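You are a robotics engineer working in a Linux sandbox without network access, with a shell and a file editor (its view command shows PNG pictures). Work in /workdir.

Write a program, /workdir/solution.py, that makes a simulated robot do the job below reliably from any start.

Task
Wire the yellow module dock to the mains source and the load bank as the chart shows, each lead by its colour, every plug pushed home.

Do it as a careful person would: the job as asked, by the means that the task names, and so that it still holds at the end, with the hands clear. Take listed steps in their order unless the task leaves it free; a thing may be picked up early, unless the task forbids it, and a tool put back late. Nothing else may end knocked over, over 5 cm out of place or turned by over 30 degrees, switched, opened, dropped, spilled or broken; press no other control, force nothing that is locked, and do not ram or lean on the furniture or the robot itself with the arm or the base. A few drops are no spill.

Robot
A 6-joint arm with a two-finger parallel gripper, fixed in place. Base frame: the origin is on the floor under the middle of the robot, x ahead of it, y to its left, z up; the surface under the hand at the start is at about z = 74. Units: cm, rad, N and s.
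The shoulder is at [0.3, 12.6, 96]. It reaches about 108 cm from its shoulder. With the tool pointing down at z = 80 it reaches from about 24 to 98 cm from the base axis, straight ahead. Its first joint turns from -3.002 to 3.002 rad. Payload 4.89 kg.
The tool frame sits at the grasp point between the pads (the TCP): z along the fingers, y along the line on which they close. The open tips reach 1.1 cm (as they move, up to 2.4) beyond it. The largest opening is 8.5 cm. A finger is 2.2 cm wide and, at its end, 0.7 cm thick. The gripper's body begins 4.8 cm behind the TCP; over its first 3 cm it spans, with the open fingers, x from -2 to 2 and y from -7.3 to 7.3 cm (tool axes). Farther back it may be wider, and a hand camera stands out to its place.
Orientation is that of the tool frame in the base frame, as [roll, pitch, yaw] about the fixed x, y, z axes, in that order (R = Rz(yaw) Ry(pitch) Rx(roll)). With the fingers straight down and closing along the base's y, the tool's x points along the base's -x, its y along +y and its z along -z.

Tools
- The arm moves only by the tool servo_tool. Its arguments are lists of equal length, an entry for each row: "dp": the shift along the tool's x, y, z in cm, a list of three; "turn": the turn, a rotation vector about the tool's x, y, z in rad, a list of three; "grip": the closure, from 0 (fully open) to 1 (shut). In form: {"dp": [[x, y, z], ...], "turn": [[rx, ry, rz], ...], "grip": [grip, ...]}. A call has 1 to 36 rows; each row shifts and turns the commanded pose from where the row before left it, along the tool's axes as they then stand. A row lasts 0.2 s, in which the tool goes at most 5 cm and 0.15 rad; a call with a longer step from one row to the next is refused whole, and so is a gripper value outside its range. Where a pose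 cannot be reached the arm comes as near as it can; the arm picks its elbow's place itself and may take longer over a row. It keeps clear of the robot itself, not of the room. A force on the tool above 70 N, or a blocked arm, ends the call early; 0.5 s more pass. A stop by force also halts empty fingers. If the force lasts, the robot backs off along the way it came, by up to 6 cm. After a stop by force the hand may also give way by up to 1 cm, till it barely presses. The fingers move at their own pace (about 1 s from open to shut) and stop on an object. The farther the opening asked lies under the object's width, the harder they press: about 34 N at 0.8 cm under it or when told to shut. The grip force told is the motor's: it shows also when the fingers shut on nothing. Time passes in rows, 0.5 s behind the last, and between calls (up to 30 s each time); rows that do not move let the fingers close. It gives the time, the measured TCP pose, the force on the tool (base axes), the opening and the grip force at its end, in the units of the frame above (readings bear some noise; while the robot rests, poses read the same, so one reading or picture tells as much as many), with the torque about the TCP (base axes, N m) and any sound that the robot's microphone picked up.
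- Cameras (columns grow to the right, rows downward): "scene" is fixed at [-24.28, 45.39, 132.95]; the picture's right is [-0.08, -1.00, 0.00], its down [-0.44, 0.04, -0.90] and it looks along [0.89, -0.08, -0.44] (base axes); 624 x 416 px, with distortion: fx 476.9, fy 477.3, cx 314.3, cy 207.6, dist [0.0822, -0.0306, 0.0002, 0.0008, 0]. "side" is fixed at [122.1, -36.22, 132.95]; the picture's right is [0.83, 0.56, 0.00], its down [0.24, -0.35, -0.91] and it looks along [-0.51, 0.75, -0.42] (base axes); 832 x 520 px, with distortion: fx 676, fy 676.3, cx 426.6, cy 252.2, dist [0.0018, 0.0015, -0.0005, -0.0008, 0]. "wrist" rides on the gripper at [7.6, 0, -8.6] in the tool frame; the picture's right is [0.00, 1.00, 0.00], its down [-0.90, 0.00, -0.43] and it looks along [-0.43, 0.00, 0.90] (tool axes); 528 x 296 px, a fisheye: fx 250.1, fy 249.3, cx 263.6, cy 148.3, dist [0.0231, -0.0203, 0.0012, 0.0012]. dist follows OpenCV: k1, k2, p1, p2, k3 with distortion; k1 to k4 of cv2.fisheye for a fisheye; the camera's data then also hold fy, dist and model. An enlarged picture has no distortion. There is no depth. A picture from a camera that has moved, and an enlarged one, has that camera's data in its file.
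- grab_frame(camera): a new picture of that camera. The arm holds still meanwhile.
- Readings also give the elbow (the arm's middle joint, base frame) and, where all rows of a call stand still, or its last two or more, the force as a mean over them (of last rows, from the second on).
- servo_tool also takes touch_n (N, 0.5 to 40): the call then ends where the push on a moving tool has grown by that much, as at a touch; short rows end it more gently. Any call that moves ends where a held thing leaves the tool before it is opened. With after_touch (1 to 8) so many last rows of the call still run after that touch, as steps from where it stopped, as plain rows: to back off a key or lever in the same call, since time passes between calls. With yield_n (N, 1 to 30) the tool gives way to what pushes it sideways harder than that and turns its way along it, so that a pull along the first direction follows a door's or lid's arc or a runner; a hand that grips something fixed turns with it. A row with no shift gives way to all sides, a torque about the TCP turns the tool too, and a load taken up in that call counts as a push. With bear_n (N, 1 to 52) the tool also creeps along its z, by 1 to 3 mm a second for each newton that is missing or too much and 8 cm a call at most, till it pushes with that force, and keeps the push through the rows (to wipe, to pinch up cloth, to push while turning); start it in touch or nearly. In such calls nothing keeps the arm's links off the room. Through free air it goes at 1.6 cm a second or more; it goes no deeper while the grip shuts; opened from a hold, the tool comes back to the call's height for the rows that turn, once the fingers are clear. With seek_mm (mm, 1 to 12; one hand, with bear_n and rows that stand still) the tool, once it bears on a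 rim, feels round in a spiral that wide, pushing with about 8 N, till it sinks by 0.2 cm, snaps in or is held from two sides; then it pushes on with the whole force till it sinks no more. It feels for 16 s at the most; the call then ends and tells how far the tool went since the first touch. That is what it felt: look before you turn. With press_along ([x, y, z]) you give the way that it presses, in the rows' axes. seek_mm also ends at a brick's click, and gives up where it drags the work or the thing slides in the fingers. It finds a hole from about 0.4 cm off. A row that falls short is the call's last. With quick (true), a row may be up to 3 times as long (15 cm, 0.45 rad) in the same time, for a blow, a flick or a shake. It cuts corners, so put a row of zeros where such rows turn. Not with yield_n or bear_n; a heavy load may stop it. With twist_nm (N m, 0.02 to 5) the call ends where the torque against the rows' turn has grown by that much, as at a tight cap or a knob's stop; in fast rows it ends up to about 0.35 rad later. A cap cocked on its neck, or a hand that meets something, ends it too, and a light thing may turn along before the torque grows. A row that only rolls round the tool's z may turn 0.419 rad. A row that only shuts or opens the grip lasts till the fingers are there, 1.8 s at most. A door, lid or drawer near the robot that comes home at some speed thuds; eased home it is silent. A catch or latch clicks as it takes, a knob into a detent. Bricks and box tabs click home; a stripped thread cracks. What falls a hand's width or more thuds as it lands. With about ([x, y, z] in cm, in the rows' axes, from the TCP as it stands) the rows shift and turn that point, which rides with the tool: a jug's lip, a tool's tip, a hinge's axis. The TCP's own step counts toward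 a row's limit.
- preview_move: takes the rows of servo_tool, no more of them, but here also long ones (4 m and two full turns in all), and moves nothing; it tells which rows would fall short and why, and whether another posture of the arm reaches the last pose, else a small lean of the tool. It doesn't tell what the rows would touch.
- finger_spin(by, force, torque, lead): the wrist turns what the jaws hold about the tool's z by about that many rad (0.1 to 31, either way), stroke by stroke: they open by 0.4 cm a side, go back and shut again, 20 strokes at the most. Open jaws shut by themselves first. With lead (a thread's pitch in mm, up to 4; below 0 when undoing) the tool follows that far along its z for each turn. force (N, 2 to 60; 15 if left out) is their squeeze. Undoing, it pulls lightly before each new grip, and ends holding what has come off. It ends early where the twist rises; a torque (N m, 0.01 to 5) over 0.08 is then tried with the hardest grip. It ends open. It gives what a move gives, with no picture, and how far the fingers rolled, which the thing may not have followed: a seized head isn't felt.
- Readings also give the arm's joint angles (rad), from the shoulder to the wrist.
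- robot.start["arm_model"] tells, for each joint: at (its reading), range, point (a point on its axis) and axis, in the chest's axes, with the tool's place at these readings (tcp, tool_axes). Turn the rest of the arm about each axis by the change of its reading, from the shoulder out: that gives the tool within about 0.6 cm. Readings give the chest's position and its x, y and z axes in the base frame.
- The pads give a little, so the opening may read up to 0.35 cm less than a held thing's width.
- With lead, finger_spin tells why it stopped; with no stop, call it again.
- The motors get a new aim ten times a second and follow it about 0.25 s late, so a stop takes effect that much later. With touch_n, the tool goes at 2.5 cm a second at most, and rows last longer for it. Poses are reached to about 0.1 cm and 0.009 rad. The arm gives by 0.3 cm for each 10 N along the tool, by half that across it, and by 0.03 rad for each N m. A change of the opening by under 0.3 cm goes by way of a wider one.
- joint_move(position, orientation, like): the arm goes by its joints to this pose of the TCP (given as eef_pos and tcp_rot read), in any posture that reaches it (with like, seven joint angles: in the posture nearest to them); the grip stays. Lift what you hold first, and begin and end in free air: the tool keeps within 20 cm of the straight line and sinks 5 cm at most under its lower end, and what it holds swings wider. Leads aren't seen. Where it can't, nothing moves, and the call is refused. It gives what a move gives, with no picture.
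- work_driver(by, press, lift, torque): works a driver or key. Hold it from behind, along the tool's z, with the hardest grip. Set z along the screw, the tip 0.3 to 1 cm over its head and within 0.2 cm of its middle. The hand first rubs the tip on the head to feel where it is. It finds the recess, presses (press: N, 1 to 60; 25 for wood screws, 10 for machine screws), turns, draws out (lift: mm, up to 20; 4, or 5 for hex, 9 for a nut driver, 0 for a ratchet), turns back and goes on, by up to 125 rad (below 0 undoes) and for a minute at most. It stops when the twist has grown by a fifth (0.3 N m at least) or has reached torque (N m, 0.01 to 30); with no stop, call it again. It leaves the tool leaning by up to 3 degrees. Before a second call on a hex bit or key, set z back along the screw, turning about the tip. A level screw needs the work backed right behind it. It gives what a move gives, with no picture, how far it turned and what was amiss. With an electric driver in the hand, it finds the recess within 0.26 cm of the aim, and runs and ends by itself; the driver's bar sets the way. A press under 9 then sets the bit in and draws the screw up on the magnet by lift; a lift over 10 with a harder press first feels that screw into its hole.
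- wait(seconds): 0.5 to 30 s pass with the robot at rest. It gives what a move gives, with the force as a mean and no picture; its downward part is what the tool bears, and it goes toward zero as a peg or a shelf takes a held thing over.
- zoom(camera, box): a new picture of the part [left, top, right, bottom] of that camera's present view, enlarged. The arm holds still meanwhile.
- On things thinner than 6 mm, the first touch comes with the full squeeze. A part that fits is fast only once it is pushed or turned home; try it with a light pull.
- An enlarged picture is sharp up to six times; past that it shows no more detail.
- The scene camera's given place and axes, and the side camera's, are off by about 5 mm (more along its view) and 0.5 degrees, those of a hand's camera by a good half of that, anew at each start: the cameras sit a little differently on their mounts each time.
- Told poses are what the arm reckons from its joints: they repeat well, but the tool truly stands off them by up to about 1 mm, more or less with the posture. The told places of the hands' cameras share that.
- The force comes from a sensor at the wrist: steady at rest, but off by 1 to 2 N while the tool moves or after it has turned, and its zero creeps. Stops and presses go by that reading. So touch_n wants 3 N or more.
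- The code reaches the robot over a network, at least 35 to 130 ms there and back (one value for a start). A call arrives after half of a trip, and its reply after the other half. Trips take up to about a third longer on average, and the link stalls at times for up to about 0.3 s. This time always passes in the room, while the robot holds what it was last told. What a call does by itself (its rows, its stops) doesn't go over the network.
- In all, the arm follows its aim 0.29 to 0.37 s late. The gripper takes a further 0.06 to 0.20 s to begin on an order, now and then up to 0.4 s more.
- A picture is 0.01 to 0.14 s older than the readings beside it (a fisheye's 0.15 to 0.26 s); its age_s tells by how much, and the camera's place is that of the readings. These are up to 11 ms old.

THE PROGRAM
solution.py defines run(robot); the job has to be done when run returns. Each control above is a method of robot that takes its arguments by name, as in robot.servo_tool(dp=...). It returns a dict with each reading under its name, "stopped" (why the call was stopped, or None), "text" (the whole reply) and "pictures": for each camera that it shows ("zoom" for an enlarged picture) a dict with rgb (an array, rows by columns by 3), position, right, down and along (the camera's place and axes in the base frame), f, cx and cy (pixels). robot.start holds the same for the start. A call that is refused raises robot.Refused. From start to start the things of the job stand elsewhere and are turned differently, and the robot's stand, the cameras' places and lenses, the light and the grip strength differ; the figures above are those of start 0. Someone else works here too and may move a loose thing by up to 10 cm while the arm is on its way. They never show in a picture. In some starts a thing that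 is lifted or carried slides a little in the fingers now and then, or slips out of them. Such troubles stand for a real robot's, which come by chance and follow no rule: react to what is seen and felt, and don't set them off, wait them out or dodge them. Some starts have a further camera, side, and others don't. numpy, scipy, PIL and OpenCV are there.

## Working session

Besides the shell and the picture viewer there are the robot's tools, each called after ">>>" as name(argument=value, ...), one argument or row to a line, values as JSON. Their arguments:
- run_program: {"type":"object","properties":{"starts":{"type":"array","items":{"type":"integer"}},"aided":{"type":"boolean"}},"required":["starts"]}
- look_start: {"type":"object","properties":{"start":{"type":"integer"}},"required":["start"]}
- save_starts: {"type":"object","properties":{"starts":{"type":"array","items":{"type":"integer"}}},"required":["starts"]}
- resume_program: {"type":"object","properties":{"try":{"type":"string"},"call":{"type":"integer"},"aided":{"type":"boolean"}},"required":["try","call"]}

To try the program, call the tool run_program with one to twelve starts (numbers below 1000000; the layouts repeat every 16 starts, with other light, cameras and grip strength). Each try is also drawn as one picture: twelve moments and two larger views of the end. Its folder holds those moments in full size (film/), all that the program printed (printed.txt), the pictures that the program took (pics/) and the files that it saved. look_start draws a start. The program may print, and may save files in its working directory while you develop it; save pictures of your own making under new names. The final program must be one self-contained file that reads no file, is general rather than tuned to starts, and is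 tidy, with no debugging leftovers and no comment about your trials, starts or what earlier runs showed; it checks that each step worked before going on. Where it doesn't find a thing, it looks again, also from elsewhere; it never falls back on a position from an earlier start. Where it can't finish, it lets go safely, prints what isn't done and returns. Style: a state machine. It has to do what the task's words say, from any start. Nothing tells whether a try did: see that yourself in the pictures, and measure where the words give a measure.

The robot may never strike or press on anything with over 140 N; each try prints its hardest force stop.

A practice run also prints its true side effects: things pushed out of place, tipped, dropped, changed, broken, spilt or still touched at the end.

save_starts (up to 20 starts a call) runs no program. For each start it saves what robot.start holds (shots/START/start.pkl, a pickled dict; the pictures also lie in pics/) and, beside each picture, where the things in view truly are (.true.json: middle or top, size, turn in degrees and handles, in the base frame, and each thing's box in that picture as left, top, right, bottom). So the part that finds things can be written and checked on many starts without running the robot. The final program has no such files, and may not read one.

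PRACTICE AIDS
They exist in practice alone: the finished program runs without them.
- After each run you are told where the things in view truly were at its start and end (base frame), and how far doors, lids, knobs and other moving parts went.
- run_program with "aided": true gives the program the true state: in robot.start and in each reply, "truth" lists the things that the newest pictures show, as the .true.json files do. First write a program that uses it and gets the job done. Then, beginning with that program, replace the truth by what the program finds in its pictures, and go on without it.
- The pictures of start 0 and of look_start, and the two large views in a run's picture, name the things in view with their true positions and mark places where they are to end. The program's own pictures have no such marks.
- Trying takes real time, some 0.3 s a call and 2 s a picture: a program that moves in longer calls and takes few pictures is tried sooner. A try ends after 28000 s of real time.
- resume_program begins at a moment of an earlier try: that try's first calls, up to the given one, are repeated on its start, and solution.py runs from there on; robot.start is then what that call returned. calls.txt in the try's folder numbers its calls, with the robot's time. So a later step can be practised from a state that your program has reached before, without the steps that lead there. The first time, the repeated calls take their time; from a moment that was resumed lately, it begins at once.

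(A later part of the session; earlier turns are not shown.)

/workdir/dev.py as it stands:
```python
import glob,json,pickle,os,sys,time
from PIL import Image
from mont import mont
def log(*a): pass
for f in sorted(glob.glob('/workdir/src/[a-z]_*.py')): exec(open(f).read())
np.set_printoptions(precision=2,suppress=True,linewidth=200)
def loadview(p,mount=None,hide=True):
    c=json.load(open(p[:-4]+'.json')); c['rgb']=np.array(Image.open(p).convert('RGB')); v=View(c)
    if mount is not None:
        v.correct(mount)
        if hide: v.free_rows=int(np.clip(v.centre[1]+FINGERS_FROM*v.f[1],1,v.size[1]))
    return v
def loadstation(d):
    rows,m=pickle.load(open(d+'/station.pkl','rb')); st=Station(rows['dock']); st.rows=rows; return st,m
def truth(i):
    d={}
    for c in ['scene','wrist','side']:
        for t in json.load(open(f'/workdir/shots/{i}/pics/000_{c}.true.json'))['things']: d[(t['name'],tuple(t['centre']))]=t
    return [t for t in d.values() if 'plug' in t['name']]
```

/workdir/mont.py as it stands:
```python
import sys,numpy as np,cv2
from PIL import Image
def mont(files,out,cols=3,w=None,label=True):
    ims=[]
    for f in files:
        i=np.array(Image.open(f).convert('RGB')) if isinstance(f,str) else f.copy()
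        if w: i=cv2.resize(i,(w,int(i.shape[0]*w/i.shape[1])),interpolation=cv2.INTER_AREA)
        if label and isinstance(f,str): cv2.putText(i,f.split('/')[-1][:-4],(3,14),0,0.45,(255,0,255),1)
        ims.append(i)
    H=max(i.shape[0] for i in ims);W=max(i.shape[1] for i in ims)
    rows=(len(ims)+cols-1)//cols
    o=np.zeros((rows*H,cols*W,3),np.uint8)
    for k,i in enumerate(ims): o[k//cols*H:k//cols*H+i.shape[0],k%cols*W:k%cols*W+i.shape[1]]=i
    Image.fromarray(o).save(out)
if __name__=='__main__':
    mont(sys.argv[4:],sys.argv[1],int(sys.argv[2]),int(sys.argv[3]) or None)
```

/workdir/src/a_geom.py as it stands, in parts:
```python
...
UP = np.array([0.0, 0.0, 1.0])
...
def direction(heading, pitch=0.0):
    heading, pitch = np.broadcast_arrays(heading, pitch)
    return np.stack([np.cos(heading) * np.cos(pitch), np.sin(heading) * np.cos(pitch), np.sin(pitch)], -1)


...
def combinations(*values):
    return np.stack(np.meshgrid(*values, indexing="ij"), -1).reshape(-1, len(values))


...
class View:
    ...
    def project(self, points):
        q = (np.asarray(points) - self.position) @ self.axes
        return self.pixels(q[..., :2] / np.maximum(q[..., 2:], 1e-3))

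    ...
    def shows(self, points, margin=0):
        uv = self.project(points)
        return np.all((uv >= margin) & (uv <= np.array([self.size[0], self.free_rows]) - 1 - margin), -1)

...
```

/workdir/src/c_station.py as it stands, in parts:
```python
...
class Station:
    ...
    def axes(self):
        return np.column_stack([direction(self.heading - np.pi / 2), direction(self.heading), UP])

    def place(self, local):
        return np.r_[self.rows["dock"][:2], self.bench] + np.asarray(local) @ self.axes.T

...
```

View /workdir/pics/a.png

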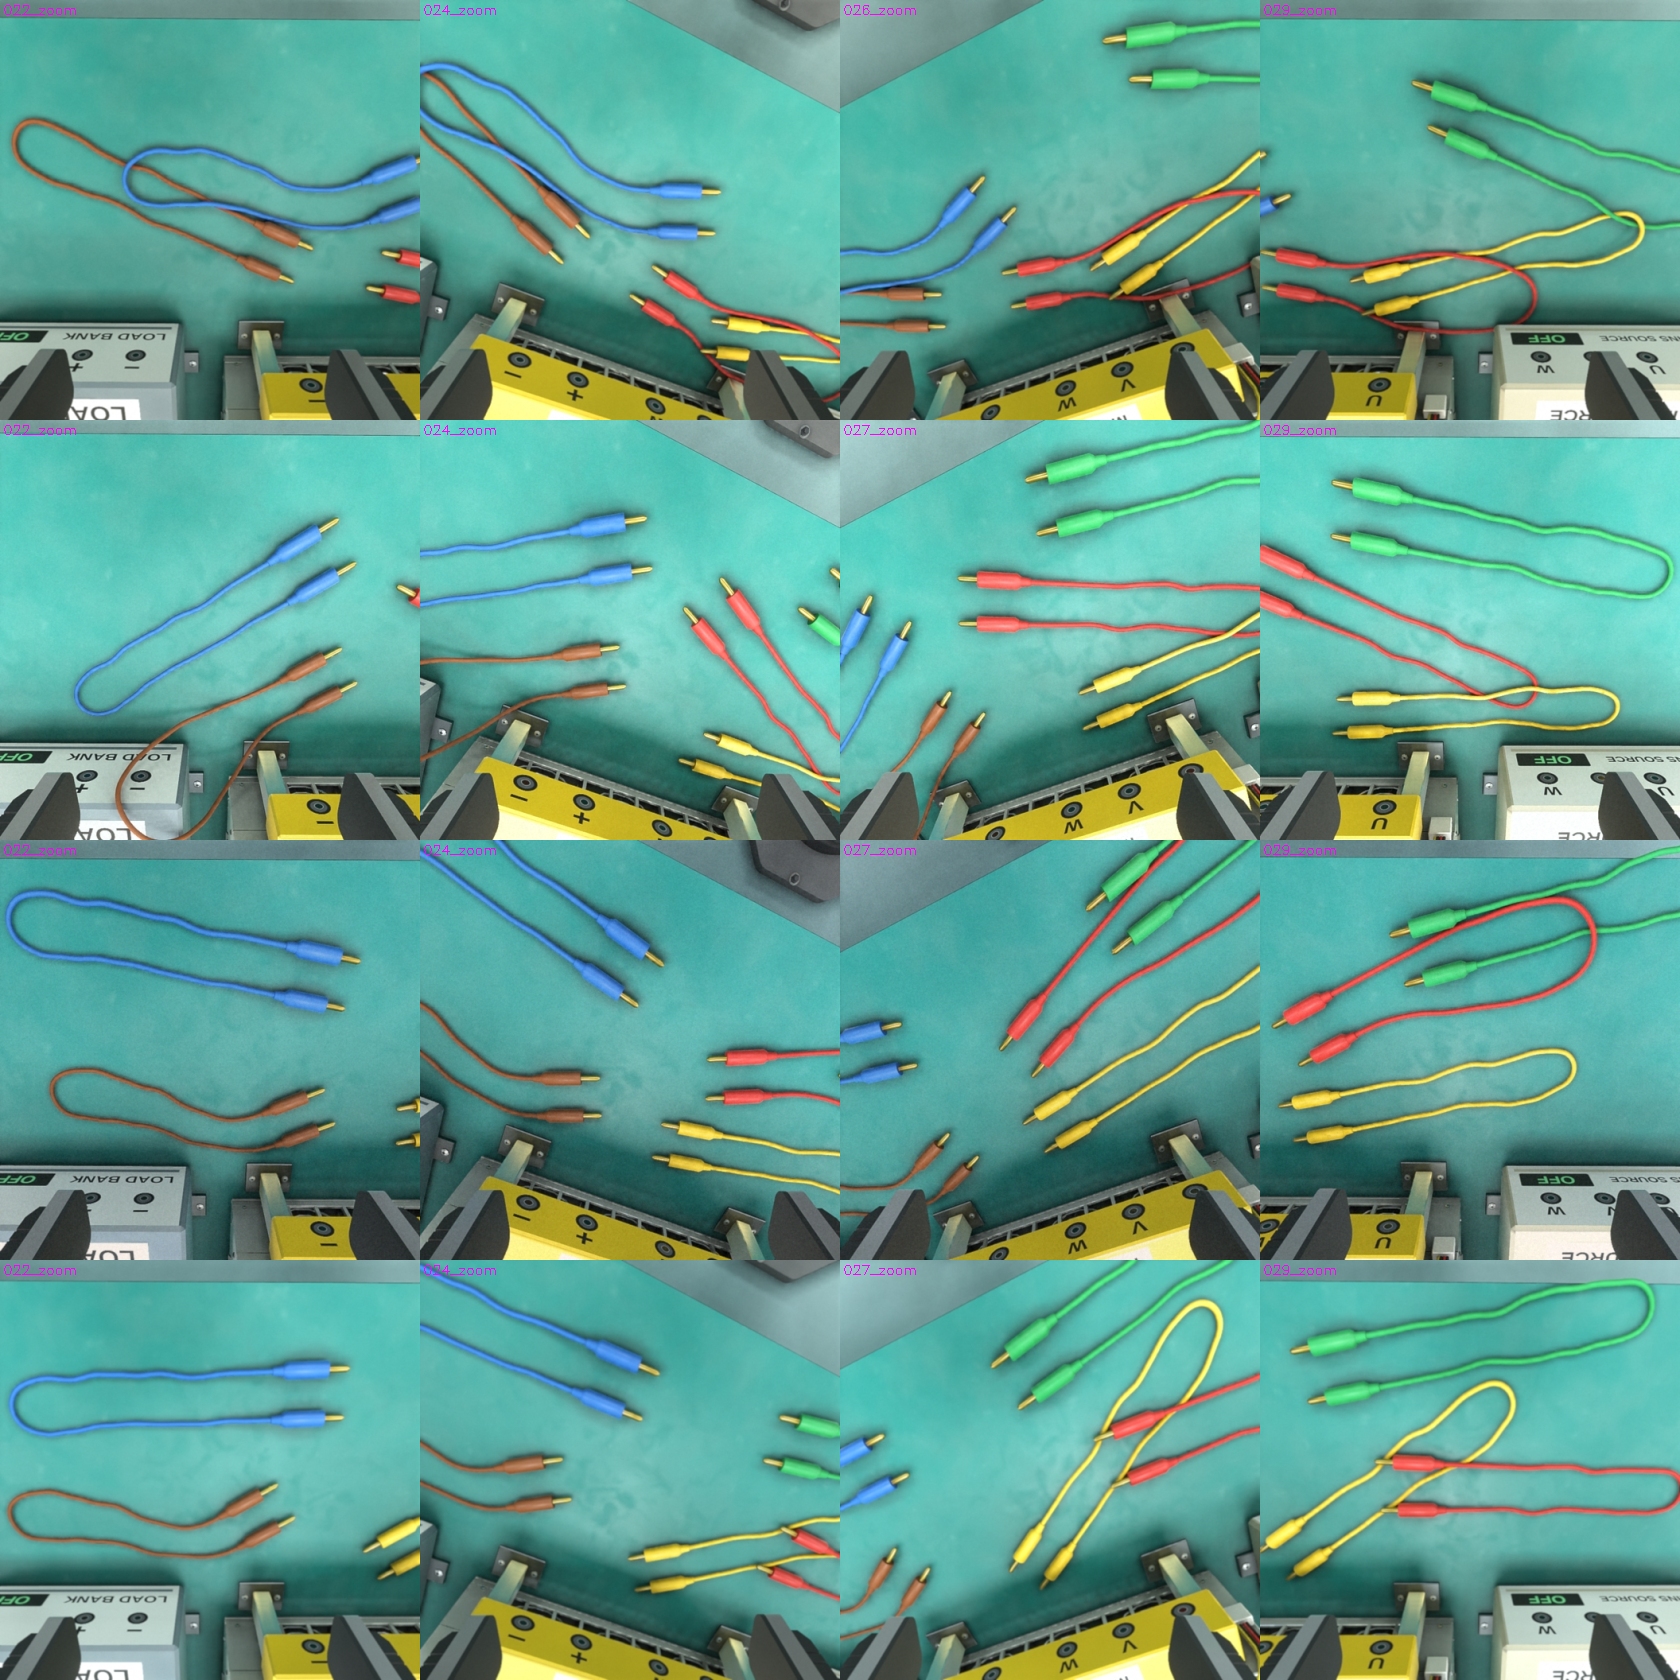

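```bash
cd /workdir; cat > t7.py <<'E'
from dev import *
for s in [2,3,4,5,7,9,11,14,15]:
    d=f'runs/008_start{s}'; st,m=loadstation(d)
    vs=[loadview(p,m) for p in sorted(glob.glob(d+'/pics/*zoom.png'))[-4:]]
    acc={}
    for t in truth(s):
        h=np.radians(t['yaw']+90); ax=direction(h)
        if (ax@st.axes[:,0]>0)!=(t['name'][:2] in('ye','gr','re')): ax=-ax
        c=np.array(t['centre'])+[0,0,0.05]; side=np.cross(ax,UP)
        g=combinations(np.linspace(-1.8,1.2,10),np.linspace(-0.45,0.45,5)); B=c+g[:,:1]*ax+g[:,1:]*side
        g=combinations(np.linspace(2.1,3.2,6),np.linspace(-0.12,0.12,3)); P=c+g[:,:1]*ax+g[:,1:]*side
        for v in vs:
            if v.shows(B).all():
                hsv=cv2.cvtColor(v.rgb.astype(np.float32)/255,cv2.COLOR_RGB2HSV)
                for k,X in ((t['name'][:3],B),('pin',P)):
                    uv=v.project(X).round().astype(int).clip(0,527); acc.setdefault(k,[]).append(hsv[uv[:,1],uv[:,0]])
    for v in vs:
        hsv=cv2.cvtColor(v.rgb.astype(np.float32)/255,cv2.COLOR_RGB2HSV); X=st.place(combinations(np.arange(-30,30.),np.arange(-28,-2.),[0.])); X=X[v.shows(X)]
        uv=v.project(X).round().astype(int); x=hsv[uv[:,1],uv[:,0]]; acc.setdefault('mat',[]).append(x[abs(x[:,0]-172)<22])
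    line=''
    for k in ['red','bro','yel','pin','gre','mat','blu']:
        x=np.concatenate(acc[k]); x[:,0]=(x[:,0]+40)%360-40; p=np.percentile(x,[5,50,95],axis=0)
        line+=' %s h%.0f/%.0f/%.0f s%.0f/%.0f v%.0f/%.0f'%(k,*p[:,0],*(p[:2,1]*100),*(p[[0,2],2]*100))
    print(s,line)
E
python3 t7.py
```

```text
2  red h3/3/4 s59/66 v72/100 bro h22/22/24 s49/54 v49/79 yel h47/50/60 s57/75 v73/100 pin h47/51/123 s34/50 v43/100 gre h136/137/139 s54/61 v71/95 mat h166/169/171 s36/47 v49/79 blu h211/213/214 s55/62 v71/100
3  red h3/3/4 s55/66 v67/100 bro h22/23/25 s48/55 v42/74 yel h48/51/56 s58/71 v66/100 pin h46/50/116 s32/50 v35/97 gre h137/138/140 s53/60 v56/90 mat h167/171/174 s34/45 v47/73 blu h212/214/215 s55/64 v65/98
4  red h2/3/4 s42/54 v93/100 bro h21/23/80 s14/50 v49/84 yel h48/52/61 s39/64 v82/100 pin h48/66/170 s26/42 v33/99 gre h139/140/141 s47/59 v87/100 mat h169/172/174 s36/47 v57/86 blu h193/209/212 s44/56 v69/100
5  red h1/2/3 s55/65 v83/100 bro h19/21/24 s47/54 v41/69 yel h48/49/52 s60/73 v74/99 pin h45/48/77 s36/49 v40/95 gre h140/142/144 s55/61 v65/89 mat h172/176/178 s37/48 v46/73 blu h211/213/215 s54/63 v75/93
7  red h2/3/4 s47/62 v94/100 bro h20/22/25 s42/49 v55/79 yel h48/55/60 s48/67 v88/100 pin h47/52/93 s29/45 v49/100 gre h137/140/142 s52/59 v72/100 mat h170/173/175 s36/46 v56/84 blu h209/212/214 s53/64 v85/100
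9  red h1/2/3 s42/54 v89/100 bro h21/23/26 s40/49 v45/80 yel h52/58/61 s38/55 v92/100 pin h51/55/97 s28/41 v44/100 gre h144/146/148 s47/59 v86/100 mat h176/179/181 s36/49 v56/88 blu h209/213/215 s47/59 v87/100
11  red h3/4/5 s46/59 v82/100 bro h21/23/25 s45/54 v48/84 yel h47/49/60 s44/74 v68/100 pin h47/52/76 s31/46 v46/94 gre h138/139/140 s49/59 v74/98 mat h166/170/171 s35/47 v54/87 blu h208/210/213 s48/58 v85/99
14  red h2/4/173 s21/60 v38/100 bro h22/23/25 s44/53 v46/78 yel h50/52/60 s53/71 v73/100 pin h51/54/174 s33/44 v31/94 gre h140/141/141 s54/61 v68/94 mat h171/174/175 s37/48 v53/77 blu h210/213/214 s56/65 v79/100
15  red h1/2/3 s52/65 v70/100 bro h20/21/25 s42/51 v42/72 yel h48/50/57 s56/73 v66/100 pin h48/51/163 s36/49 v30/93 gre h140/141/142 s57/62 v60/91 mat h173/175/176 s38/49 v49/75 blu h213/214/215 s58/66 v71/100
```

```bash
cd /workdir && ls -la . src runs && cat src/a_geom.py
```

```text
.:
total 96
drwxr-xr-x  7 agent agent  4096 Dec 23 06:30 .
drwxr-xr-x 22 root  root   4096 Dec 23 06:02 ..
-rw-r--r--  1 agent agent   893 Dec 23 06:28 dev.py
-rw-r--r--  1 agent agent  1580 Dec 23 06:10 lib0.py
-rw-r--r--  1 agent agent   982 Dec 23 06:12 lib1.py
-rw-r--r--  1 agent agent   802 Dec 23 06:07 mont.py
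drwxr-xr-x  2 agent agent  4096 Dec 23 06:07 pics
drwxr-xr-x 22 agent agent  4096 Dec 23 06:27 runs
drwxr-xr-x 18 agent agent  4096 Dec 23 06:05 shots
-rw-r--r--  1 agent agent 19807 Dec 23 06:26 solution.py
drwxr-xr-x  2 agent agent  4096 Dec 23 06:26 src
drwxr-xr-x  3 agent agent  4096 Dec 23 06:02 start0
-rw-r--r--  1 agent agent  1643 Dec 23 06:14 t1.py
-rw-r--r--  1 agent agent  3509 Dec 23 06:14 t2lib.py
-rw-r--r--  1 agent agent  1154 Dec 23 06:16 t3.py
-rw-r--r--  1 agent agent   749 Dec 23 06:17 t4.py
-rw-r--r--  1 agent agent   636 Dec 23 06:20 t5.py
-rw-r--r--  1 agent agent   328 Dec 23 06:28 t6.py
-rw-r--r--  1 agent agent  1507 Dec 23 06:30 t7.py
-rw-r--r--  1 agent agent  1467 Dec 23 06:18 xlib.py

runs:
total 88
drwxr-xr-x 22 agent agent 4096 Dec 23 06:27 .
drwxr-xr-x  7 agent agent 4096 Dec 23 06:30 ..
drwxr-xr-x  4 agent agent 4096 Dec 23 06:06 002_start0
drwxr-xr-x  4 agent agent 4096 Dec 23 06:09 003_start0
drwxr-xr-x  4 agent agent 4096 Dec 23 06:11 004_start0
drwxr-xr-x  4 agent agent 4096 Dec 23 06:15 005_start0
drwxr-xr-x  4 agent agent 4096 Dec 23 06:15 005_start1
drwxr-xr-x  4 agent agent 4096 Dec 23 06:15 005_start10
drwxr-xr-x  4 agent agent 4096 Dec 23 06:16 005_start12
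drwxr-xr-x  4 agent agent 4096 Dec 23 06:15 005_start13
drwxr-xr-x  4 agent agent 4096 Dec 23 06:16 005_start8
drwxr-xr-x  4 agent agent 4096 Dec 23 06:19 006_start0
drwxr-xr-x  4 agent agent 4096 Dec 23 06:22 007_start6
drwxr-xr-x  4 agent agent 4096 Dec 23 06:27 008_start11
drwxr-xr-x  4 agent agent 4096 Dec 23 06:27 008_start14
drwxr-xr-x  4 agent agent 4096 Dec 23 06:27 008_start15
drwxr-xr-x  4 agent agent 4096 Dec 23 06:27 008_start2
drwxr-xr-x  4 agent agent 4096 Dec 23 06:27 008_start3
drwxr-xr-x  4 agent agent 4096 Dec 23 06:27 008_start4
drwxr-xr-x  4 agent agent 4096 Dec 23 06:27 008_start5
drwxr-xr-x  4 agent agent 4096 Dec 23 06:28 008_start7
drwxr-xr-x  4 agent agent 4096 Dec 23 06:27 008_start9

src:
total 36
drwxr-xr-x 2 agent agent 4096 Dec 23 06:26 .
drwxr-xr-x 7 agent agent 4096 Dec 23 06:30 ..
-rw-r--r-- 1 agent agent 4214 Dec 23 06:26 a_geom.py
-rw-r--r-- 1 agent agent 6536 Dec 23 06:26 b_arm.py
-rw-r--r-- 1 agent agent 7775 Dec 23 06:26 c_station.py
-rw-r--r-- 1 agent agent  156 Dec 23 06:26 dbg.py
from collections import namedtuple

import cv2
import numpy as np
from scipy.optimize import least_squares
from scipy.spatial import cKDTree
from scipy.spatial.transform import Rotation

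UP = np.array([0.0, 0.0, 1.0])


# ---------------------------------------------------------------- geometry

def unit(v):
    return v / np.linalg.norm(v, axis=-1, keepdims=True)


def wrap(angle):
    return (angle + np.pi) % (2 * np.pi) - np.pi


def direction(heading, pitch=0.0):
    heading, pitch = np.broadcast_arrays(heading, pitch)
    return np.stack([np.cos(heading) * np.cos(pitch), np.sin(heading) * np.cos(pitch), np.sin(pitch)], -1)


def bearing(v):
    return np.arctan2(v[1], v[0])


def rotvec(v):
    return Rotation.from_rotvec(v).as_matrix()


def combinations(*values):
    return np.stack(np.meshgrid(*values, indexing="ij"), -1).reshape(-1, len(values))


def plane_grid(origin, across, down, half_across, half_down, step):
    a, b = np.meshgrid(np.arange(-half_across, half_across + 1e-6, step),
                       np.arange(-half_down, half_down + 1e-6, step))
    return origin + a[..., None] * across + b[..., None] * down


FINGERS_DOWN = np.diag([-1.0, 1.0, -1.0])


def tool_axes(angles):
    """Angles are heading (away from the camera), roll about it and lean of the tips towards it."""
    heading, roll, lean = angles
    return Rotation.from_euler("ZXY", [heading, roll, -lean]).as_matrix() @ FINGERS_DOWN


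def tool_angles(axes):
    return Rotation.from_matrix(axes @ FINGERS_DOWN).as_euler("ZXY") * [1, 1, -1]


class View:
    """A picture with its camera; axes holds right, down and along as columns."""

    def __init__(self, picture):
        self.rgb = picture["rgb"]
        axes = np.column_stack([picture[k] for k in ("right", "down", "along")])
        self.told = np.array(picture["position"], float), Rotation.from_matrix(axes).as_matrix()
        self.position, self.axes = self.told
        self.f = np.array([picture["f"], picture.get("fy", picture["f"])])
        self.centre = np.array([picture["cx"], picture["cy"]])
        self.dist = picture.get("dist")
        self.fisheye = picture.get("model") == "fisheye"
        self.size = np.array(self.rgb.shape[1::-1])
        self.free_rows = self.size[1]
        self.maps = {}

    def correct(self, mount):
        """Apply the error of the mount: a shift and a turn in the camera's own axes."""
        position, axes = self.told
        self.position, self.axes = position + axes @ mount[:3], axes @ rotvec(mount[3:])
        return self

    def pixels(self, xy):
        if self.dist is not None:
            k, r2 = self.dist, np.sum(xy * xy, -1, keepdims=True) + 1e-12
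            if self.fisheye:
                t = np.arctan(np.sqrt(r2))
                xy = xy * t * (1 + k[0] * t**2 + k[1] * t**4 + k[2] * t**6 + k[3] * t**8) / np.sqrt(r2)
            else:
                r2 = np.minimum(r2, 1.0)
                xy = xy * (1 + k[0] * r2 + k[1] * r2**2)
        return xy * self.f + self.centre

    def project(self, points):
        q = (np.asarray(points) - self.position) @ self.axes
        return self.pixels(q[..., :2] / np.maximum(q[..., 2:], 1e-3))

    def rays(self, uv):
        xy = (np.asarray(uv) - self.centre) / self.f
        return unit(np.concatenate([xy, np.ones_like(xy[..., :1])], -1) @ self.axes.T)

    def meet(self, uv, point, normal):
        """Where the rays of these pixels meet a plane."""
        rays = self.rays(uv)
        return self.position + rays * (((point - self.position) @ normal) / (rays @ normal))[..., None]

    def shows(self, points, margin=0):
        uv = self.project(points)
        return np.all((uv >= margin) & (uv <= np.array([self.size[0], self.free_rows]) - 1 - margin), -1)

    def sample(self, image, points):
        return sample_pixels(image, self.project(points))


def sample_pixels(image, uv):
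    flat = np.clip(uv, -9, 9999).astype(np.float32).reshape(-1, 2)
    padded = np.concatenate([flat, np.zeros((-len(flat) % 1024, 2), np.float32)]).reshape(-1, 1024, 2)
    values = cv2.remap(image, padded, None, cv2.INTER_LINEAR).reshape((-1,) + image.shape[2:])
    return values[:len(flat)].reshape(uv.shape[:-1] + image.shape[2:])
```

```bash
cd /workdir && cat src/b_arm.py src/c_station.py src/dbg.py dev.py mont.py && tail -60 solution.py
```

```text
# ---------------------------------------------------------------- arm

CAMERA_AT = np.array([7.6, 0.0, -8.6])
CAMERA_AXES = np.array([[0.0, -0.902, -0.431], [1.0, 0.0, 0.0], [0.0, -0.431, 0.902]])
FINGERS_FROM = 0.16     # open fingers hide the wrist picture below this slope
WIDEST = 8.6
ELBOW, WRIST_ROLL = 3, 6


class Kinematics:
    """The joint chain of robot.start, to tell which poses are comfortably in reach."""

    def __init__(self, start):
        model = start["arm_model"]
        self.at, self.range = np.array(model["at"]), np.array(model["range"])
        self.axes = np.array(model["axis"])
        self.points = np.array(model["point"]) + start["chest position"]
        self.tcp = np.array(model["tcp"]) + start["chest position"]
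        self.tool = Rotation.from_matrix(np.array(model["tool_axes"]).T).as_matrix()
        self.bearing = self.at[0] - bearing(self.tcp)

    def forward(self, q):
        turn, shift, axes, points = np.eye(3), np.zeros(3), [], []
        for step, axis, point in zip(rotvec(self.axes * (q - self.at)[:, None]), self.axes, self.points):
            axes.append(turn @ axis)
            points.append(turn @ point + shift)
            turn, shift = turn @ step, shift + turn @ (point - step @ point)
        return turn @ self.tcp + shift, turn @ self.tool, np.array(axes), np.array(points)

    def unwrap(self, position, heading):
        """The same heading, counted so that the last joint stays inside its range."""
        middle = bearing(position) + self.bearing
        return middle + wrap(heading - middle)

    def reaches(self, position, angles):
        q, axes = self.at.copy(), tool_axes(angles)
        q[0] = bearing(position) + self.bearing
        q[WRIST_ROLL] = q[0] - self.unwrap(position, angles[0])
        for _ in range(30):
            p, r, joint_axes, joint_points = self.forward(q)
            error = np.r_[(position - p) / 30, Rotation.from_matrix(axes @ r.T).as_rotvec()]
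            if np.linalg.norm(error) < 1e-3:
                inside = (q >= self.range[:, 0] + 0.08) & (q <= self.range[:, 1] - 0.08)
                return bool(np.all(inside | (self.range[:, 0] == self.range[:, 1])) and 0.4 < q[ELBOW] < 2.6)
            jacobian = np.vstack([np.cross(joint_axes, p - joint_points).T / 30, joint_axes.T])
            step = np.linalg.solve(jacobian.T @ jacobian + 1e-3 * np.eye(len(q)), jacobian.T @ error)
            q += step / max(1.0, np.abs(step).max() / 0.4)
        return False


class Arm:
    """Moves the tool through poses in the base frame and takes pictures with the wrist camera."""

    def __init__(self, robot):
        self.robot = robot
        self.kinematics = Kinematics(robot.start)
        self.lens = View(robot.start["pictures"]["wrist"])
        self.mount = np.zeros(6)
        self.heard = ""
        self.read(robot.start)
        self.opening = min(self.width + 0.1, WIDEST)
        self.aim_here()

    def read(self, reply):
        self.position = np.array(reply["eef_pos"], float)
        self.axes = Rotation.from_euler("xyz", reply["tcp_rot"]).as_matrix()
        self.force = np.array(reply.get("mean force", reply["force"]), float)
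        self.width = reply["grip_width"]
        self.stopped = reply["stopped"]
        self.heard += str(reply.get("heard", ""))
        self.time = reply["time_s"]  # dbg

    def aim_here(self):
        self.aim, self.angles = self.position.copy(), tool_angles(self.axes)
        self.angles[0] = self.kinematics.unwrap(self.aim, self.angles[0])

    def follow(self, poses, opening=None, step=4.0, turn=0.12, rest=2, **options):
        """Go through poses (position, angles); tells whether nothing stopped the move."""
        if opening is not None:
            self.opening = opening
        path = [np.r_[self.aim, self.angles]]
        for position, angles in poses:
            goal = np.r_[position, self.kinematics.unwrap(position, angles[0]), angles[1:]]
            change = goal - path[-1]
            rows = max(np.linalg.norm(change[:3]) / step, np.linalg.norm(change[3:]) / turn, 1e-6)
            path += list(np.linspace(path[-1], goal, int(np.ceil(rows)) + 1)[1:])
        path += [path[-1]] * rest
        axes = [tool_axes(pose[3:]) for pose in path]
        shifts = [(r.T @ (b[:3] - a[:3])).tolist() for a, b, r in zip(path, path[1:], axes)]
        turns = [Rotation.from_matrix(a.T @ b).as_rotvec().round(7).tolist() for a, b in zip(axes, axes[1:])]
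        grip = float(np.clip(1 - self.opening / WIDEST, 0, 1))
        for first in range(0, len(shifts), 36):
            rows = slice(first, first + 36)
            self.read(self.robot.servo_tool(dp=shifts[rows], turn=turns[rows],
                                            grip=[grip] * len(shifts[rows]), **options))
            if self.stopped:
                break
        self.aim, self.angles = path[-1][:3].copy(), path[-1][3:].copy()
        log("move", self.time, self.aim, self.angles, "err", self.position - self.aim, "F", self.force, "w", self.width, self.heard, self.stopped or "")  # dbg
        if self.stopped or np.linalg.norm(self.position - self.aim) > 1.5:
            self.aim_here()
            return False
        return True

    def move(self, position, angles=None, **options):
        return self.follow([(position, self.angles if angles is None else angles)], **options)

    def grip(self, opening):
        self.follow([(self.aim, self.angles)], opening=opening)

    def picture(self, point, half, fingers_hide=True):
        """An enlarged wrist picture that shows half cm to each side of a point."""
        q = CAMERA_AXES.T @ (self.axes.T @ (point - self.position) - CAMERA_AT)
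        middle, reach = np.clip(q[:2] / max(q[2], 1.0), -0.5, 0.5), min(half / max(q[2], 1.0), 0.8)
        corners = self.lens.pixels(middle + np.array([[-reach, -0.03], [reach, 0.03]]))
        left, top, right, bottom = np.clip(corners, 0, self.lens.size).ravel().tolist()
        reply = self.robot.zoom(camera="wrist", box=[left, top, right, bottom])
        view = View(reply["pictures"]["zoom"]).correct(self.mount)
        if fingers_hide:
            view.free_rows = int(np.clip(view.centre[1] + FINGERS_FROM * view.f[1], 1, view.size[1]))
        return view

    def viewpoint(self, point, angles, distance, slope):
        """The tool's position from which the point shows at that distance, slope above the middle."""
        sight = CAMERA_AXES @ unit(np.array([0.0, -slope, 1.0]))
        return point - tool_axes(angles) @ (CAMERA_AT + sight * distance)


# ---------------------------------------------------------------- the panels and their sockets

# Socket rows as seen from the front: each socket's distance to the right of the row's middle.
ROWS = {"dock": {"U": -12.15, "V": -6.65, "W": -1.15, "+": 6.65, "-": 12.15},
        "source": {"U": -5.5, "V": 0.0, "W": 5.5},
        "load": {"-": -2.75, "+": 2.75}}
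# Where to look for the other rows: to the right of and above the dock's.
ROW_BESIDE_DOCK = {"source": (-33.3, -4.6), "load": (31.9, -4.6)}
DOCK_ROW_HEIGHT = 12.38
BENCH_ABOUT = 74.0


def brightness(view):
    if "brightness" not in view.maps:
        view.maps["brightness"] = view.rgb.astype(np.float32) @ np.array([0.4, 0.5, 0.1], np.float32)
    return view.maps["brightness"]


def find_dock(view):
    """Rough row pose (x, y, z, heading) of the yellow bar in a wide picture, and how well it fits."""
    red, green, blue = view.rgb.astype(np.float32).transpose(2, 0, 1)
    yellow = np.clip(((np.minimum(red, green) - blue) / (np.maximum(red, green) + 20) - 0.2) / 0.2, 0, 1)
    section = [(0.0, -1.3), (0.0, 2.8), (2.8, 3.4)]
    inner = [(s, n, h) for s in np.linspace(-14.3, 14.3, 9) for n, h in section]
    outer = [(s, n, h) for s in np.linspace(-10, 10, 6) for n, h in [(0.0, -4.0), (6.5, 4.0)]]
    outer += [(s, n, h) for s in (-18.0, 18.0) for n, h in section]
    s, n, h = np.array(inner + outer).T
    weights = np.r_[np.full(len(inner), 1 / len(inner)), np.full(len(outer), -1 / len(outer))]
    z = BENCH_ABOUT + DOCK_ROW_HEIGHT

    def scores(poses):
        cos, sin = np.cos(poses[:, 2:]), np.sin(poses[:, 2:])
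        points = np.stack([poses[:, :1] + sin * s + cos * n, poses[:, 1:2] - cos * s + sin * n, z + h + 0 * cos], -1)
        return view.sample(yellow, points) @ weights

    places = combinations(np.arange(-110.0, 110, 2), np.arange(-110.0, 110, 2), [z + 1.5])
    places = places[(view.sample(cv2.dilate(yellow, np.ones((5, 5))), places) > 0.5)
                    & (np.hypot(places[:, 0], places[:, 1]) < 115)]
    if not len(places):
        return None, 0.0
    poses = np.array([(p[0], p[1], bearing(p) + turn) for p in places for turn in np.arange(-1.3, 1.31, 0.1)])
    poses = poses[np.argmax(scores(poses))] + combinations(*[np.linspace(-1, 1, 11)] * 3) * [3, 3, 0.15]
    fit = scores(poses)
    x, y, heading = poses[fit > fit.max() - 0.03].mean(0)
    return np.array([x, y, z, heading]), float(fit.max())


def socket_centre(view, guess, heading, share=0.9):
    """The middle of a socket's dark rim near a guess, if that share of the rim shows."""
    angle, radius = np.linspace(0, 2 * np.pi, 48, endpoint=False), np.arange(0.64, 1.4, 0.02)
    right = direction(heading - np.pi / 2)
    spokes = np.cos(angle)[:, None] * right + np.sin(angle)[:, None] * UP
    terms = np.column_stack([np.ones_like(angle), np.cos(angle), np.sin(angle), np.cos(2 * angle), np.sin(2 * angle)])
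    for _ in range(2):
        points = guess + spokes[:, None] * radius[:, None]
        if not view.shows(points).all():
            return None
        rise = np.gradient(cv2.GaussianBlur(view.sample(brightness(view), points), (9, 1), 1.5), axis=1)
        weight = np.clip(rise - 0.5 * rise.max(1, keepdims=True), 0, None) + 1e-9
        edge, good = weight @ radius / weight.sum(1), np.ones(len(angle), bool)
        for _ in range(3):
            shape = np.linalg.lstsq(terms[good], edge[good], rcond=None)[0]
            miss = np.abs(terms @ shape - edge)
            good = miss < max(0.03, 2 * np.median(miss))
        guess = guess + shape[1] * right + shape[2] * UP
    return guess if np.mean(miss < 0.04) >= share and 0.8 < shape[0] < 1.25 else None


def find_row(view, pose, offsets, slack):
    """Pixels of a row's sockets, by label, sought within slack cm of the row's supposed pose."""
    span = max(abs(o) for o in offsets.values())
    grid = plane_grid(pose[:3], direction(pose[3] - np.pi / 2), -UP, span + slack + 1, slack + 1, 0.1)
    radius = np.hypot(*np.meshgrid(*[np.arange(-14, 15) * 0.1] * 2))
    pattern = np.interp(radius, [0.3, 0.4, 0.65, 0.78, 0.92, 1.08], [0.2, 0.45, 0.45, 0.15, 0.15, 1.0])
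    flat = cv2.copyMakeBorder(view.sample(brightness(view), grid), 14, 14, 14, 14, cv2.BORDER_REPLICATE)
    match = cv2.matchTemplate(flat, pattern.astype(np.float32), cv2.TM_CCOEFF_NORMED) * view.shows(grid, 8)
    wide, border = cv2.dilate(match, np.ones((7, 5))), int(span * 10)
    best, cells = -1.0, None
    for scale, slant in combinations(np.arange(0.85, 1.16, 0.025), np.arange(-0.12, 0.121, 0.03)):
        steps = np.round(np.outer(list(offsets.values()), [slant, 1]) * scale * 10).astype(int)
        total = sum(np.roll(wide, tuple(-step), (0, 1)) for step in steps)[:, border:-border]
        if total.max() > best:
            best, cells = total.max(), steps + np.unravel_index(total.argmax(), total.shape) + [0, border]
    found = {}
    for label, (row, column) in zip(offsets, cells):
        window = slice(max(row - 4, 0), max(row + 5, 0)), slice(max(column - 4, 0), max(column + 5, 0))
        if match[window].size and match[window].max() > 0.7:
            guess = grid[window].reshape(-1, 3)[match[window].argmax()]
            centre = socket_centre(view, guess, pose[3])
            if centre is not None:
                found[label] = view.project(centre)
    return found


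class Station:
    """The three socket rows, fitted together with the wrist camera's mount to all sightings.

    Station coordinates are (to the right of the dock's middle, into the panels, above the bench).
    """

    def __init__(self, dock):
        self.rows = {"dock": dock}
        self.guesses = dict(self.rows)
        self.sightings = []

    @property
    def heading(self):
        return self.rows["dock"][3]

    @property
    def bench(self):
        return self.rows["dock"][2] - DOCK_ROW_HEIGHT

    @property
    def axes(self):
        return np.column_stack([direction(self.heading - np.pi / 2), direction(self.heading), UP])

    def place(self, local):
        return np.r_[self.rows["dock"][:2], self.bench] + np.asarray(local) @ self.axes.T

    def local(self, points):
        return (points - self.place(np.zeros(3))) @ self.axes

    def expect(self, row):
        right, up = ROW_BESIDE_DOCK[row]
        self.rows[row] = self.guesses[row] = np.r_[self.place([right, 0, DOCK_ROW_HEIGHT + up]), self.heading]

    def socket(self, socket, rows=None):
        row, label = socket
        pose = (rows or self.rows)[row]
        return pose[:3] + direction(pose[3] - np.pi / 2) * ROWS[row][label]

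    def inward(self, socket):
        return direction(self.rows[socket[0]][3])

    def adjust(self, mount):
        """Refit the rows and the mount; returns the mount and the misfit in cm."""
        names = list(self.rows)

        def misfit(x):
            rows = dict(zip(names, x[6:].reshape(-1, 4)))
            errors = []
            for view, row, found in self.sightings:
                points = np.array([self.socket((row, label), rows) for label in found])
                miss = view.correct(x[:6]).project(points) - np.array(list(found.values()))
                errors.append((miss / view.f).ravel() * np.linalg.norm(rows[row][:3] - view.position))
            return np.concatenate(errors)

        def residuals(x):
            drift = (x[6:].reshape(-1, 4) - [self.guesses[n] for n in names]) / [5, 5, 2, 0.1]
            return np.r_[misfit(x) / 0.04, x[:6] / [0.25, 0.25, 0.5, 0.005, 0.005, 0.005], drift.ravel()]

        x = least_squares(residuals, np.concatenate([mount] + [self.rows[n] for n in names]),
                          loss="soft_l1", x_scale="jac").x
        self.rows = dict(zip(names, x[6:].reshape(-1, 4)))
        return x[:6], float(np.sqrt(np.mean(misfit(x) ** 2)))
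LOG = open("log.txt", "w")  # dbg
np.set_printoptions(precision=2, suppress=True, linewidth=220)  # dbg
def log(*a): print(*a, file=LOG, flush=True)  # dbg
import glob,json,pickle,os,sys,time
from PIL import Image
from mont import mont
def log(*a): pass
for f in sorted(glob.glob('/workdir/src/[a-z]_*.py')): exec(open(f).read())
np.set_printoptions(precision=2,suppress=True,linewidth=200)
def loadview(p,mount=None,hide=True):
    c=json.load(open(p[:-4]+'.json')); c['rgb']=np.array(Image.open(p).convert('RGB')); v=View(c)
    if mount is not None:
        v.correct(mount)
        if hide: v.free_rows=int(np.clip(v.centre[1]+FINGERS_FROM*v.f[1],1,v.size[1]))
    return v
def loadstation(d):
    rows,m=pickle.load(open(d+'/station.pkl','rb')); st=Station(rows['dock']); st.rows=rows; return st,m
def truth(i):
    d={}
    for c in ['scene','wrist','side']:
        for t in json.load(open(f'/workdir/shots/{i}/pics/000_{c}.true.json'))['things']: d[(t['name'],tuple(t['centre']))]=t
    return [t for t in d.values() if 'plug' in t['name']]
import sys,numpy as np,cv2
from PIL import Image
def mont(files,out,cols=3,w=None,label=True):
    ims=[]
    for f in files:
        i=np.array(Image.open(f).convert('RGB')) if isinstance(f,str) else f.copy()
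        if w: i=cv2.resize(i,(w,int(i.shape[0]*w/i.shape[1])),interpolation=cv2.INTER_AREA)
        if label and isinstance(f,str): cv2.putText(i,f.split('/')[-1][:-4],(3,14),0,0.45,(255,0,255),1)
        ims.append(i)
    H=max(i.shape[0] for i in ims);W=max(i.shape[1] for i in ims)
    rows=(len(ims)+cols-1)//cols
    o=np.zeros((rows*H,cols*W,3),np.uint8)
    for k,i in enumerate(ims): o[k//cols*H:k//cols*H+i.shape[0],k%cols*W:k%cols*W+i.shape[1]]=i
    Image.fromarray(o).save(out)
if __name__=='__main__':
    mont(sys.argv[4:],sys.argv[1],int(sys.argv[2]),int(sys.argv[3]) or None)

    def place(self, local):
        return np.r_[self.rows["dock"][:2], self.bench] + np.asarray(local) @ self.axes.T

    def local(self, points):
        return (points - self.place(np.zeros(3))) @ self.axes

    def expect(self, row):
        right, up = ROW_BESIDE_DOCK[row]
        self.rows[row] = self.guesses[row] = np.r_[self.place([right, 0, DOCK_ROW_HEIGHT + up]), self.heading]

    def socket(self, socket, rows=None):
        row, label = socket
        pose = (rows or self.rows)[row]
        return pose[:3] + direction(pose[3] - np.pi / 2) * ROWS[row][label]

    def inward(self, socket):
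        return direction(self.rows[socket[0]][3])

    def adjust(self, mount):
        """Refit the rows and the mount; returns the mount and the misfit in cm."""
        names = list(self.rows)

        def misfit(x):
            rows = dict(zip(names, x[6:].reshape(-1, 4)))
            errors = []
            for view, row, found in self.sightings:
                points = np.array([self.socket((row, label), rows) for label in found])
                miss = view.correct(x[:6]).project(points) - np.array(list(found.values()))
                errors.append((miss / view.f).ravel() * np.linalg.norm(rows[row][:3] - view.position))
            return np.concatenate(errors)

        def residuals(x):
            drift = (x[6:].reshape(-1, 4) - [self.guesses[n] for n in names]) / [5, 5, 2, 0.1]
            return np.r_[misfit(x) / 0.04, x[:6] / [0.25, 0.25, 0.5, 0.005, 0.005, 0.005], drift.ravel()]

        x = least_squares(residuals, np.concatenate([mount] + [self.rows[n] for n in names]),
                          loss="soft_l1", x_scale="jac").x
        self.rows = dict(zip(names, x[6:].reshape(-1, 4)))
        return x[:6], float(np.sqrt(np.mean(misfit(x) ** 2)))
def run(robot):
    import pickle
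    a=Arm(robot)
    pose,fit=find_dock(View(robot.start['pictures']['scene'])); log(pose,fit)
    st=Station(pose)
    for row,dh,lean,dist in [('dock',0,0.1,34),('dock',0,0.6,27),('dock',0.6,0.2,29),('source',0.5,0.2,24),('source',-0.4,0.4,24),('dock',-0.6,0.2,29),('load',-0.6,0.25,24),('load',0.3,0.45,24)]:
        first=not any(s[1]==row for s in st.sightings)
        if row not in st.rows: st.expect(row)
        P=st.rows[row]; ang=[P[3]+dh,0,lean]; p=a.viewpoint(P[:3],ang,dist,0.05)
        log(a.kinematics.reaches(p,ang))
        a.move(p,ang)
        v=a.picture(P[:3],(20 if first else 16) if row=='dock' else 11)
        f=find_row(v,P,ROWS[row],6 if first else 2)
        st.sightings.append((v,row,f)); a.mount,e=st.adjust(a.mount); log(row,list(f),st.rows[row],a.mount,e)
    st.sightings=[]
    pickle.dump((st.rows,a.mount),open('station.pkl','wb'))
    for s,dh in [(22,0.0),(8,0.4),(-5,-0.4),(-20,0)]:
        P=st.place([s,-14,0]); ang=[st.heading+dh,0,0.0]; p=a.viewpoint(P,ang,40,0.25)
        log(a.kinematics.reaches(p,ang))
        a.move(p,ang); a.picture(P,22)
```

```bash
cd /workdir && cat t7.py; ls runs/008_start2/pics; python3 mont.py pics/m.png 4 400 $(for s in 2 14 4; do ls runs/008_start$s/pics/*zoom.png | tail -4; done)
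```

```text
from dev import *
for s in [2,3,4,5,7,9,11,14,15]:
    d=f'runs/008_start{s}'; st,m=loadstation(d)
    vs=[loadview(p,m) for p in sorted(glob.glob(d+'/pics/*zoom.png'))[-4:]]
    acc={}
    for t in truth(s):
        h=np.radians(t['yaw']+90); ax=direction(h)
        if (ax@st.axes[:,0]>0)!=(t['name'][:2] in('ye','gr','re')): ax=-ax
        c=np.array(t['centre'])+[0,0,0.05]; side=np.cross(ax,UP)
        g=combinations(np.linspace(-1.8,1.2,10),np.linspace(-0.45,0.45,5)); B=c+g[:,:1]*ax+g[:,1:]*side
        g=combinations(np.linspace(2.1,3.2,6),np.linspace(-0.12,0.12,3)); P=c+g[:,:1]*ax+g[:,1:]*side
        for v in vs:
            if v.shows(B).all():
                hsv=cv2.cvtColor(v.rgb.astype(np.float32)/255,cv2.COLOR_RGB2HSV)
                for k,X in ((t['name'][:3],B),('pin',P)):
                    uv=v.project(X).round().astype(int).clip(0,527); acc.setdefault(k,[]).append(hsv[uv[:,1],uv[:,0]])
    for v in vs:
        hsv=cv2.cvtColor(v.rgb.astype(np.float32)/255,cv2.COLOR_RGB2HSV); X=st.place(combinations(np.arange(-30,30.),np.arange(-28,-2.),[0.])); X=X[v.shows(X)]
        uv=v.project(X).round().astype(int); x=hsv[uv[:,1],uv[:,0]]; acc.setdefault('mat',[]).append(x[abs(x[:,0]-172)<22])
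    line=''
    for k in ['red','bro','yel','pin','gre','mat','blu']:
        x=np.concatenate(acc[k]); x[:,0]=(x[:,0]+40)%360-40; p=np.percentile(x,[5,50,95],axis=0)
        line+=' %s h%.0f/%.0f/%.0f s%.0f/%.0f v%.0f/%.0f'%(k,*p[:,0],*(p[:2,1]*100),*(p[[0,2],2]*100))
    print(s,line)
000_scene.json
000_scene.png
000_side.json
000_side.png
000_wrist.json
000_wrist.png
002_zoom.json
002_zoom.png
004_zoom.json
004_zoom.png
007_zoom.json
007_zoom.png
009_zoom.json
009_zoom.png
012_zoom.json
012_zoom.png
014_zoom.json
014_zoom.png
017_zoom.json
017_zoom.png
019_zoom.json
019_zoom.png
022_zoom.json
022_zoom.png
024_zoom.json
024_zoom.png
026_zoom.json
026_zoom.png
029_zoom.json
029_zoom.png
```

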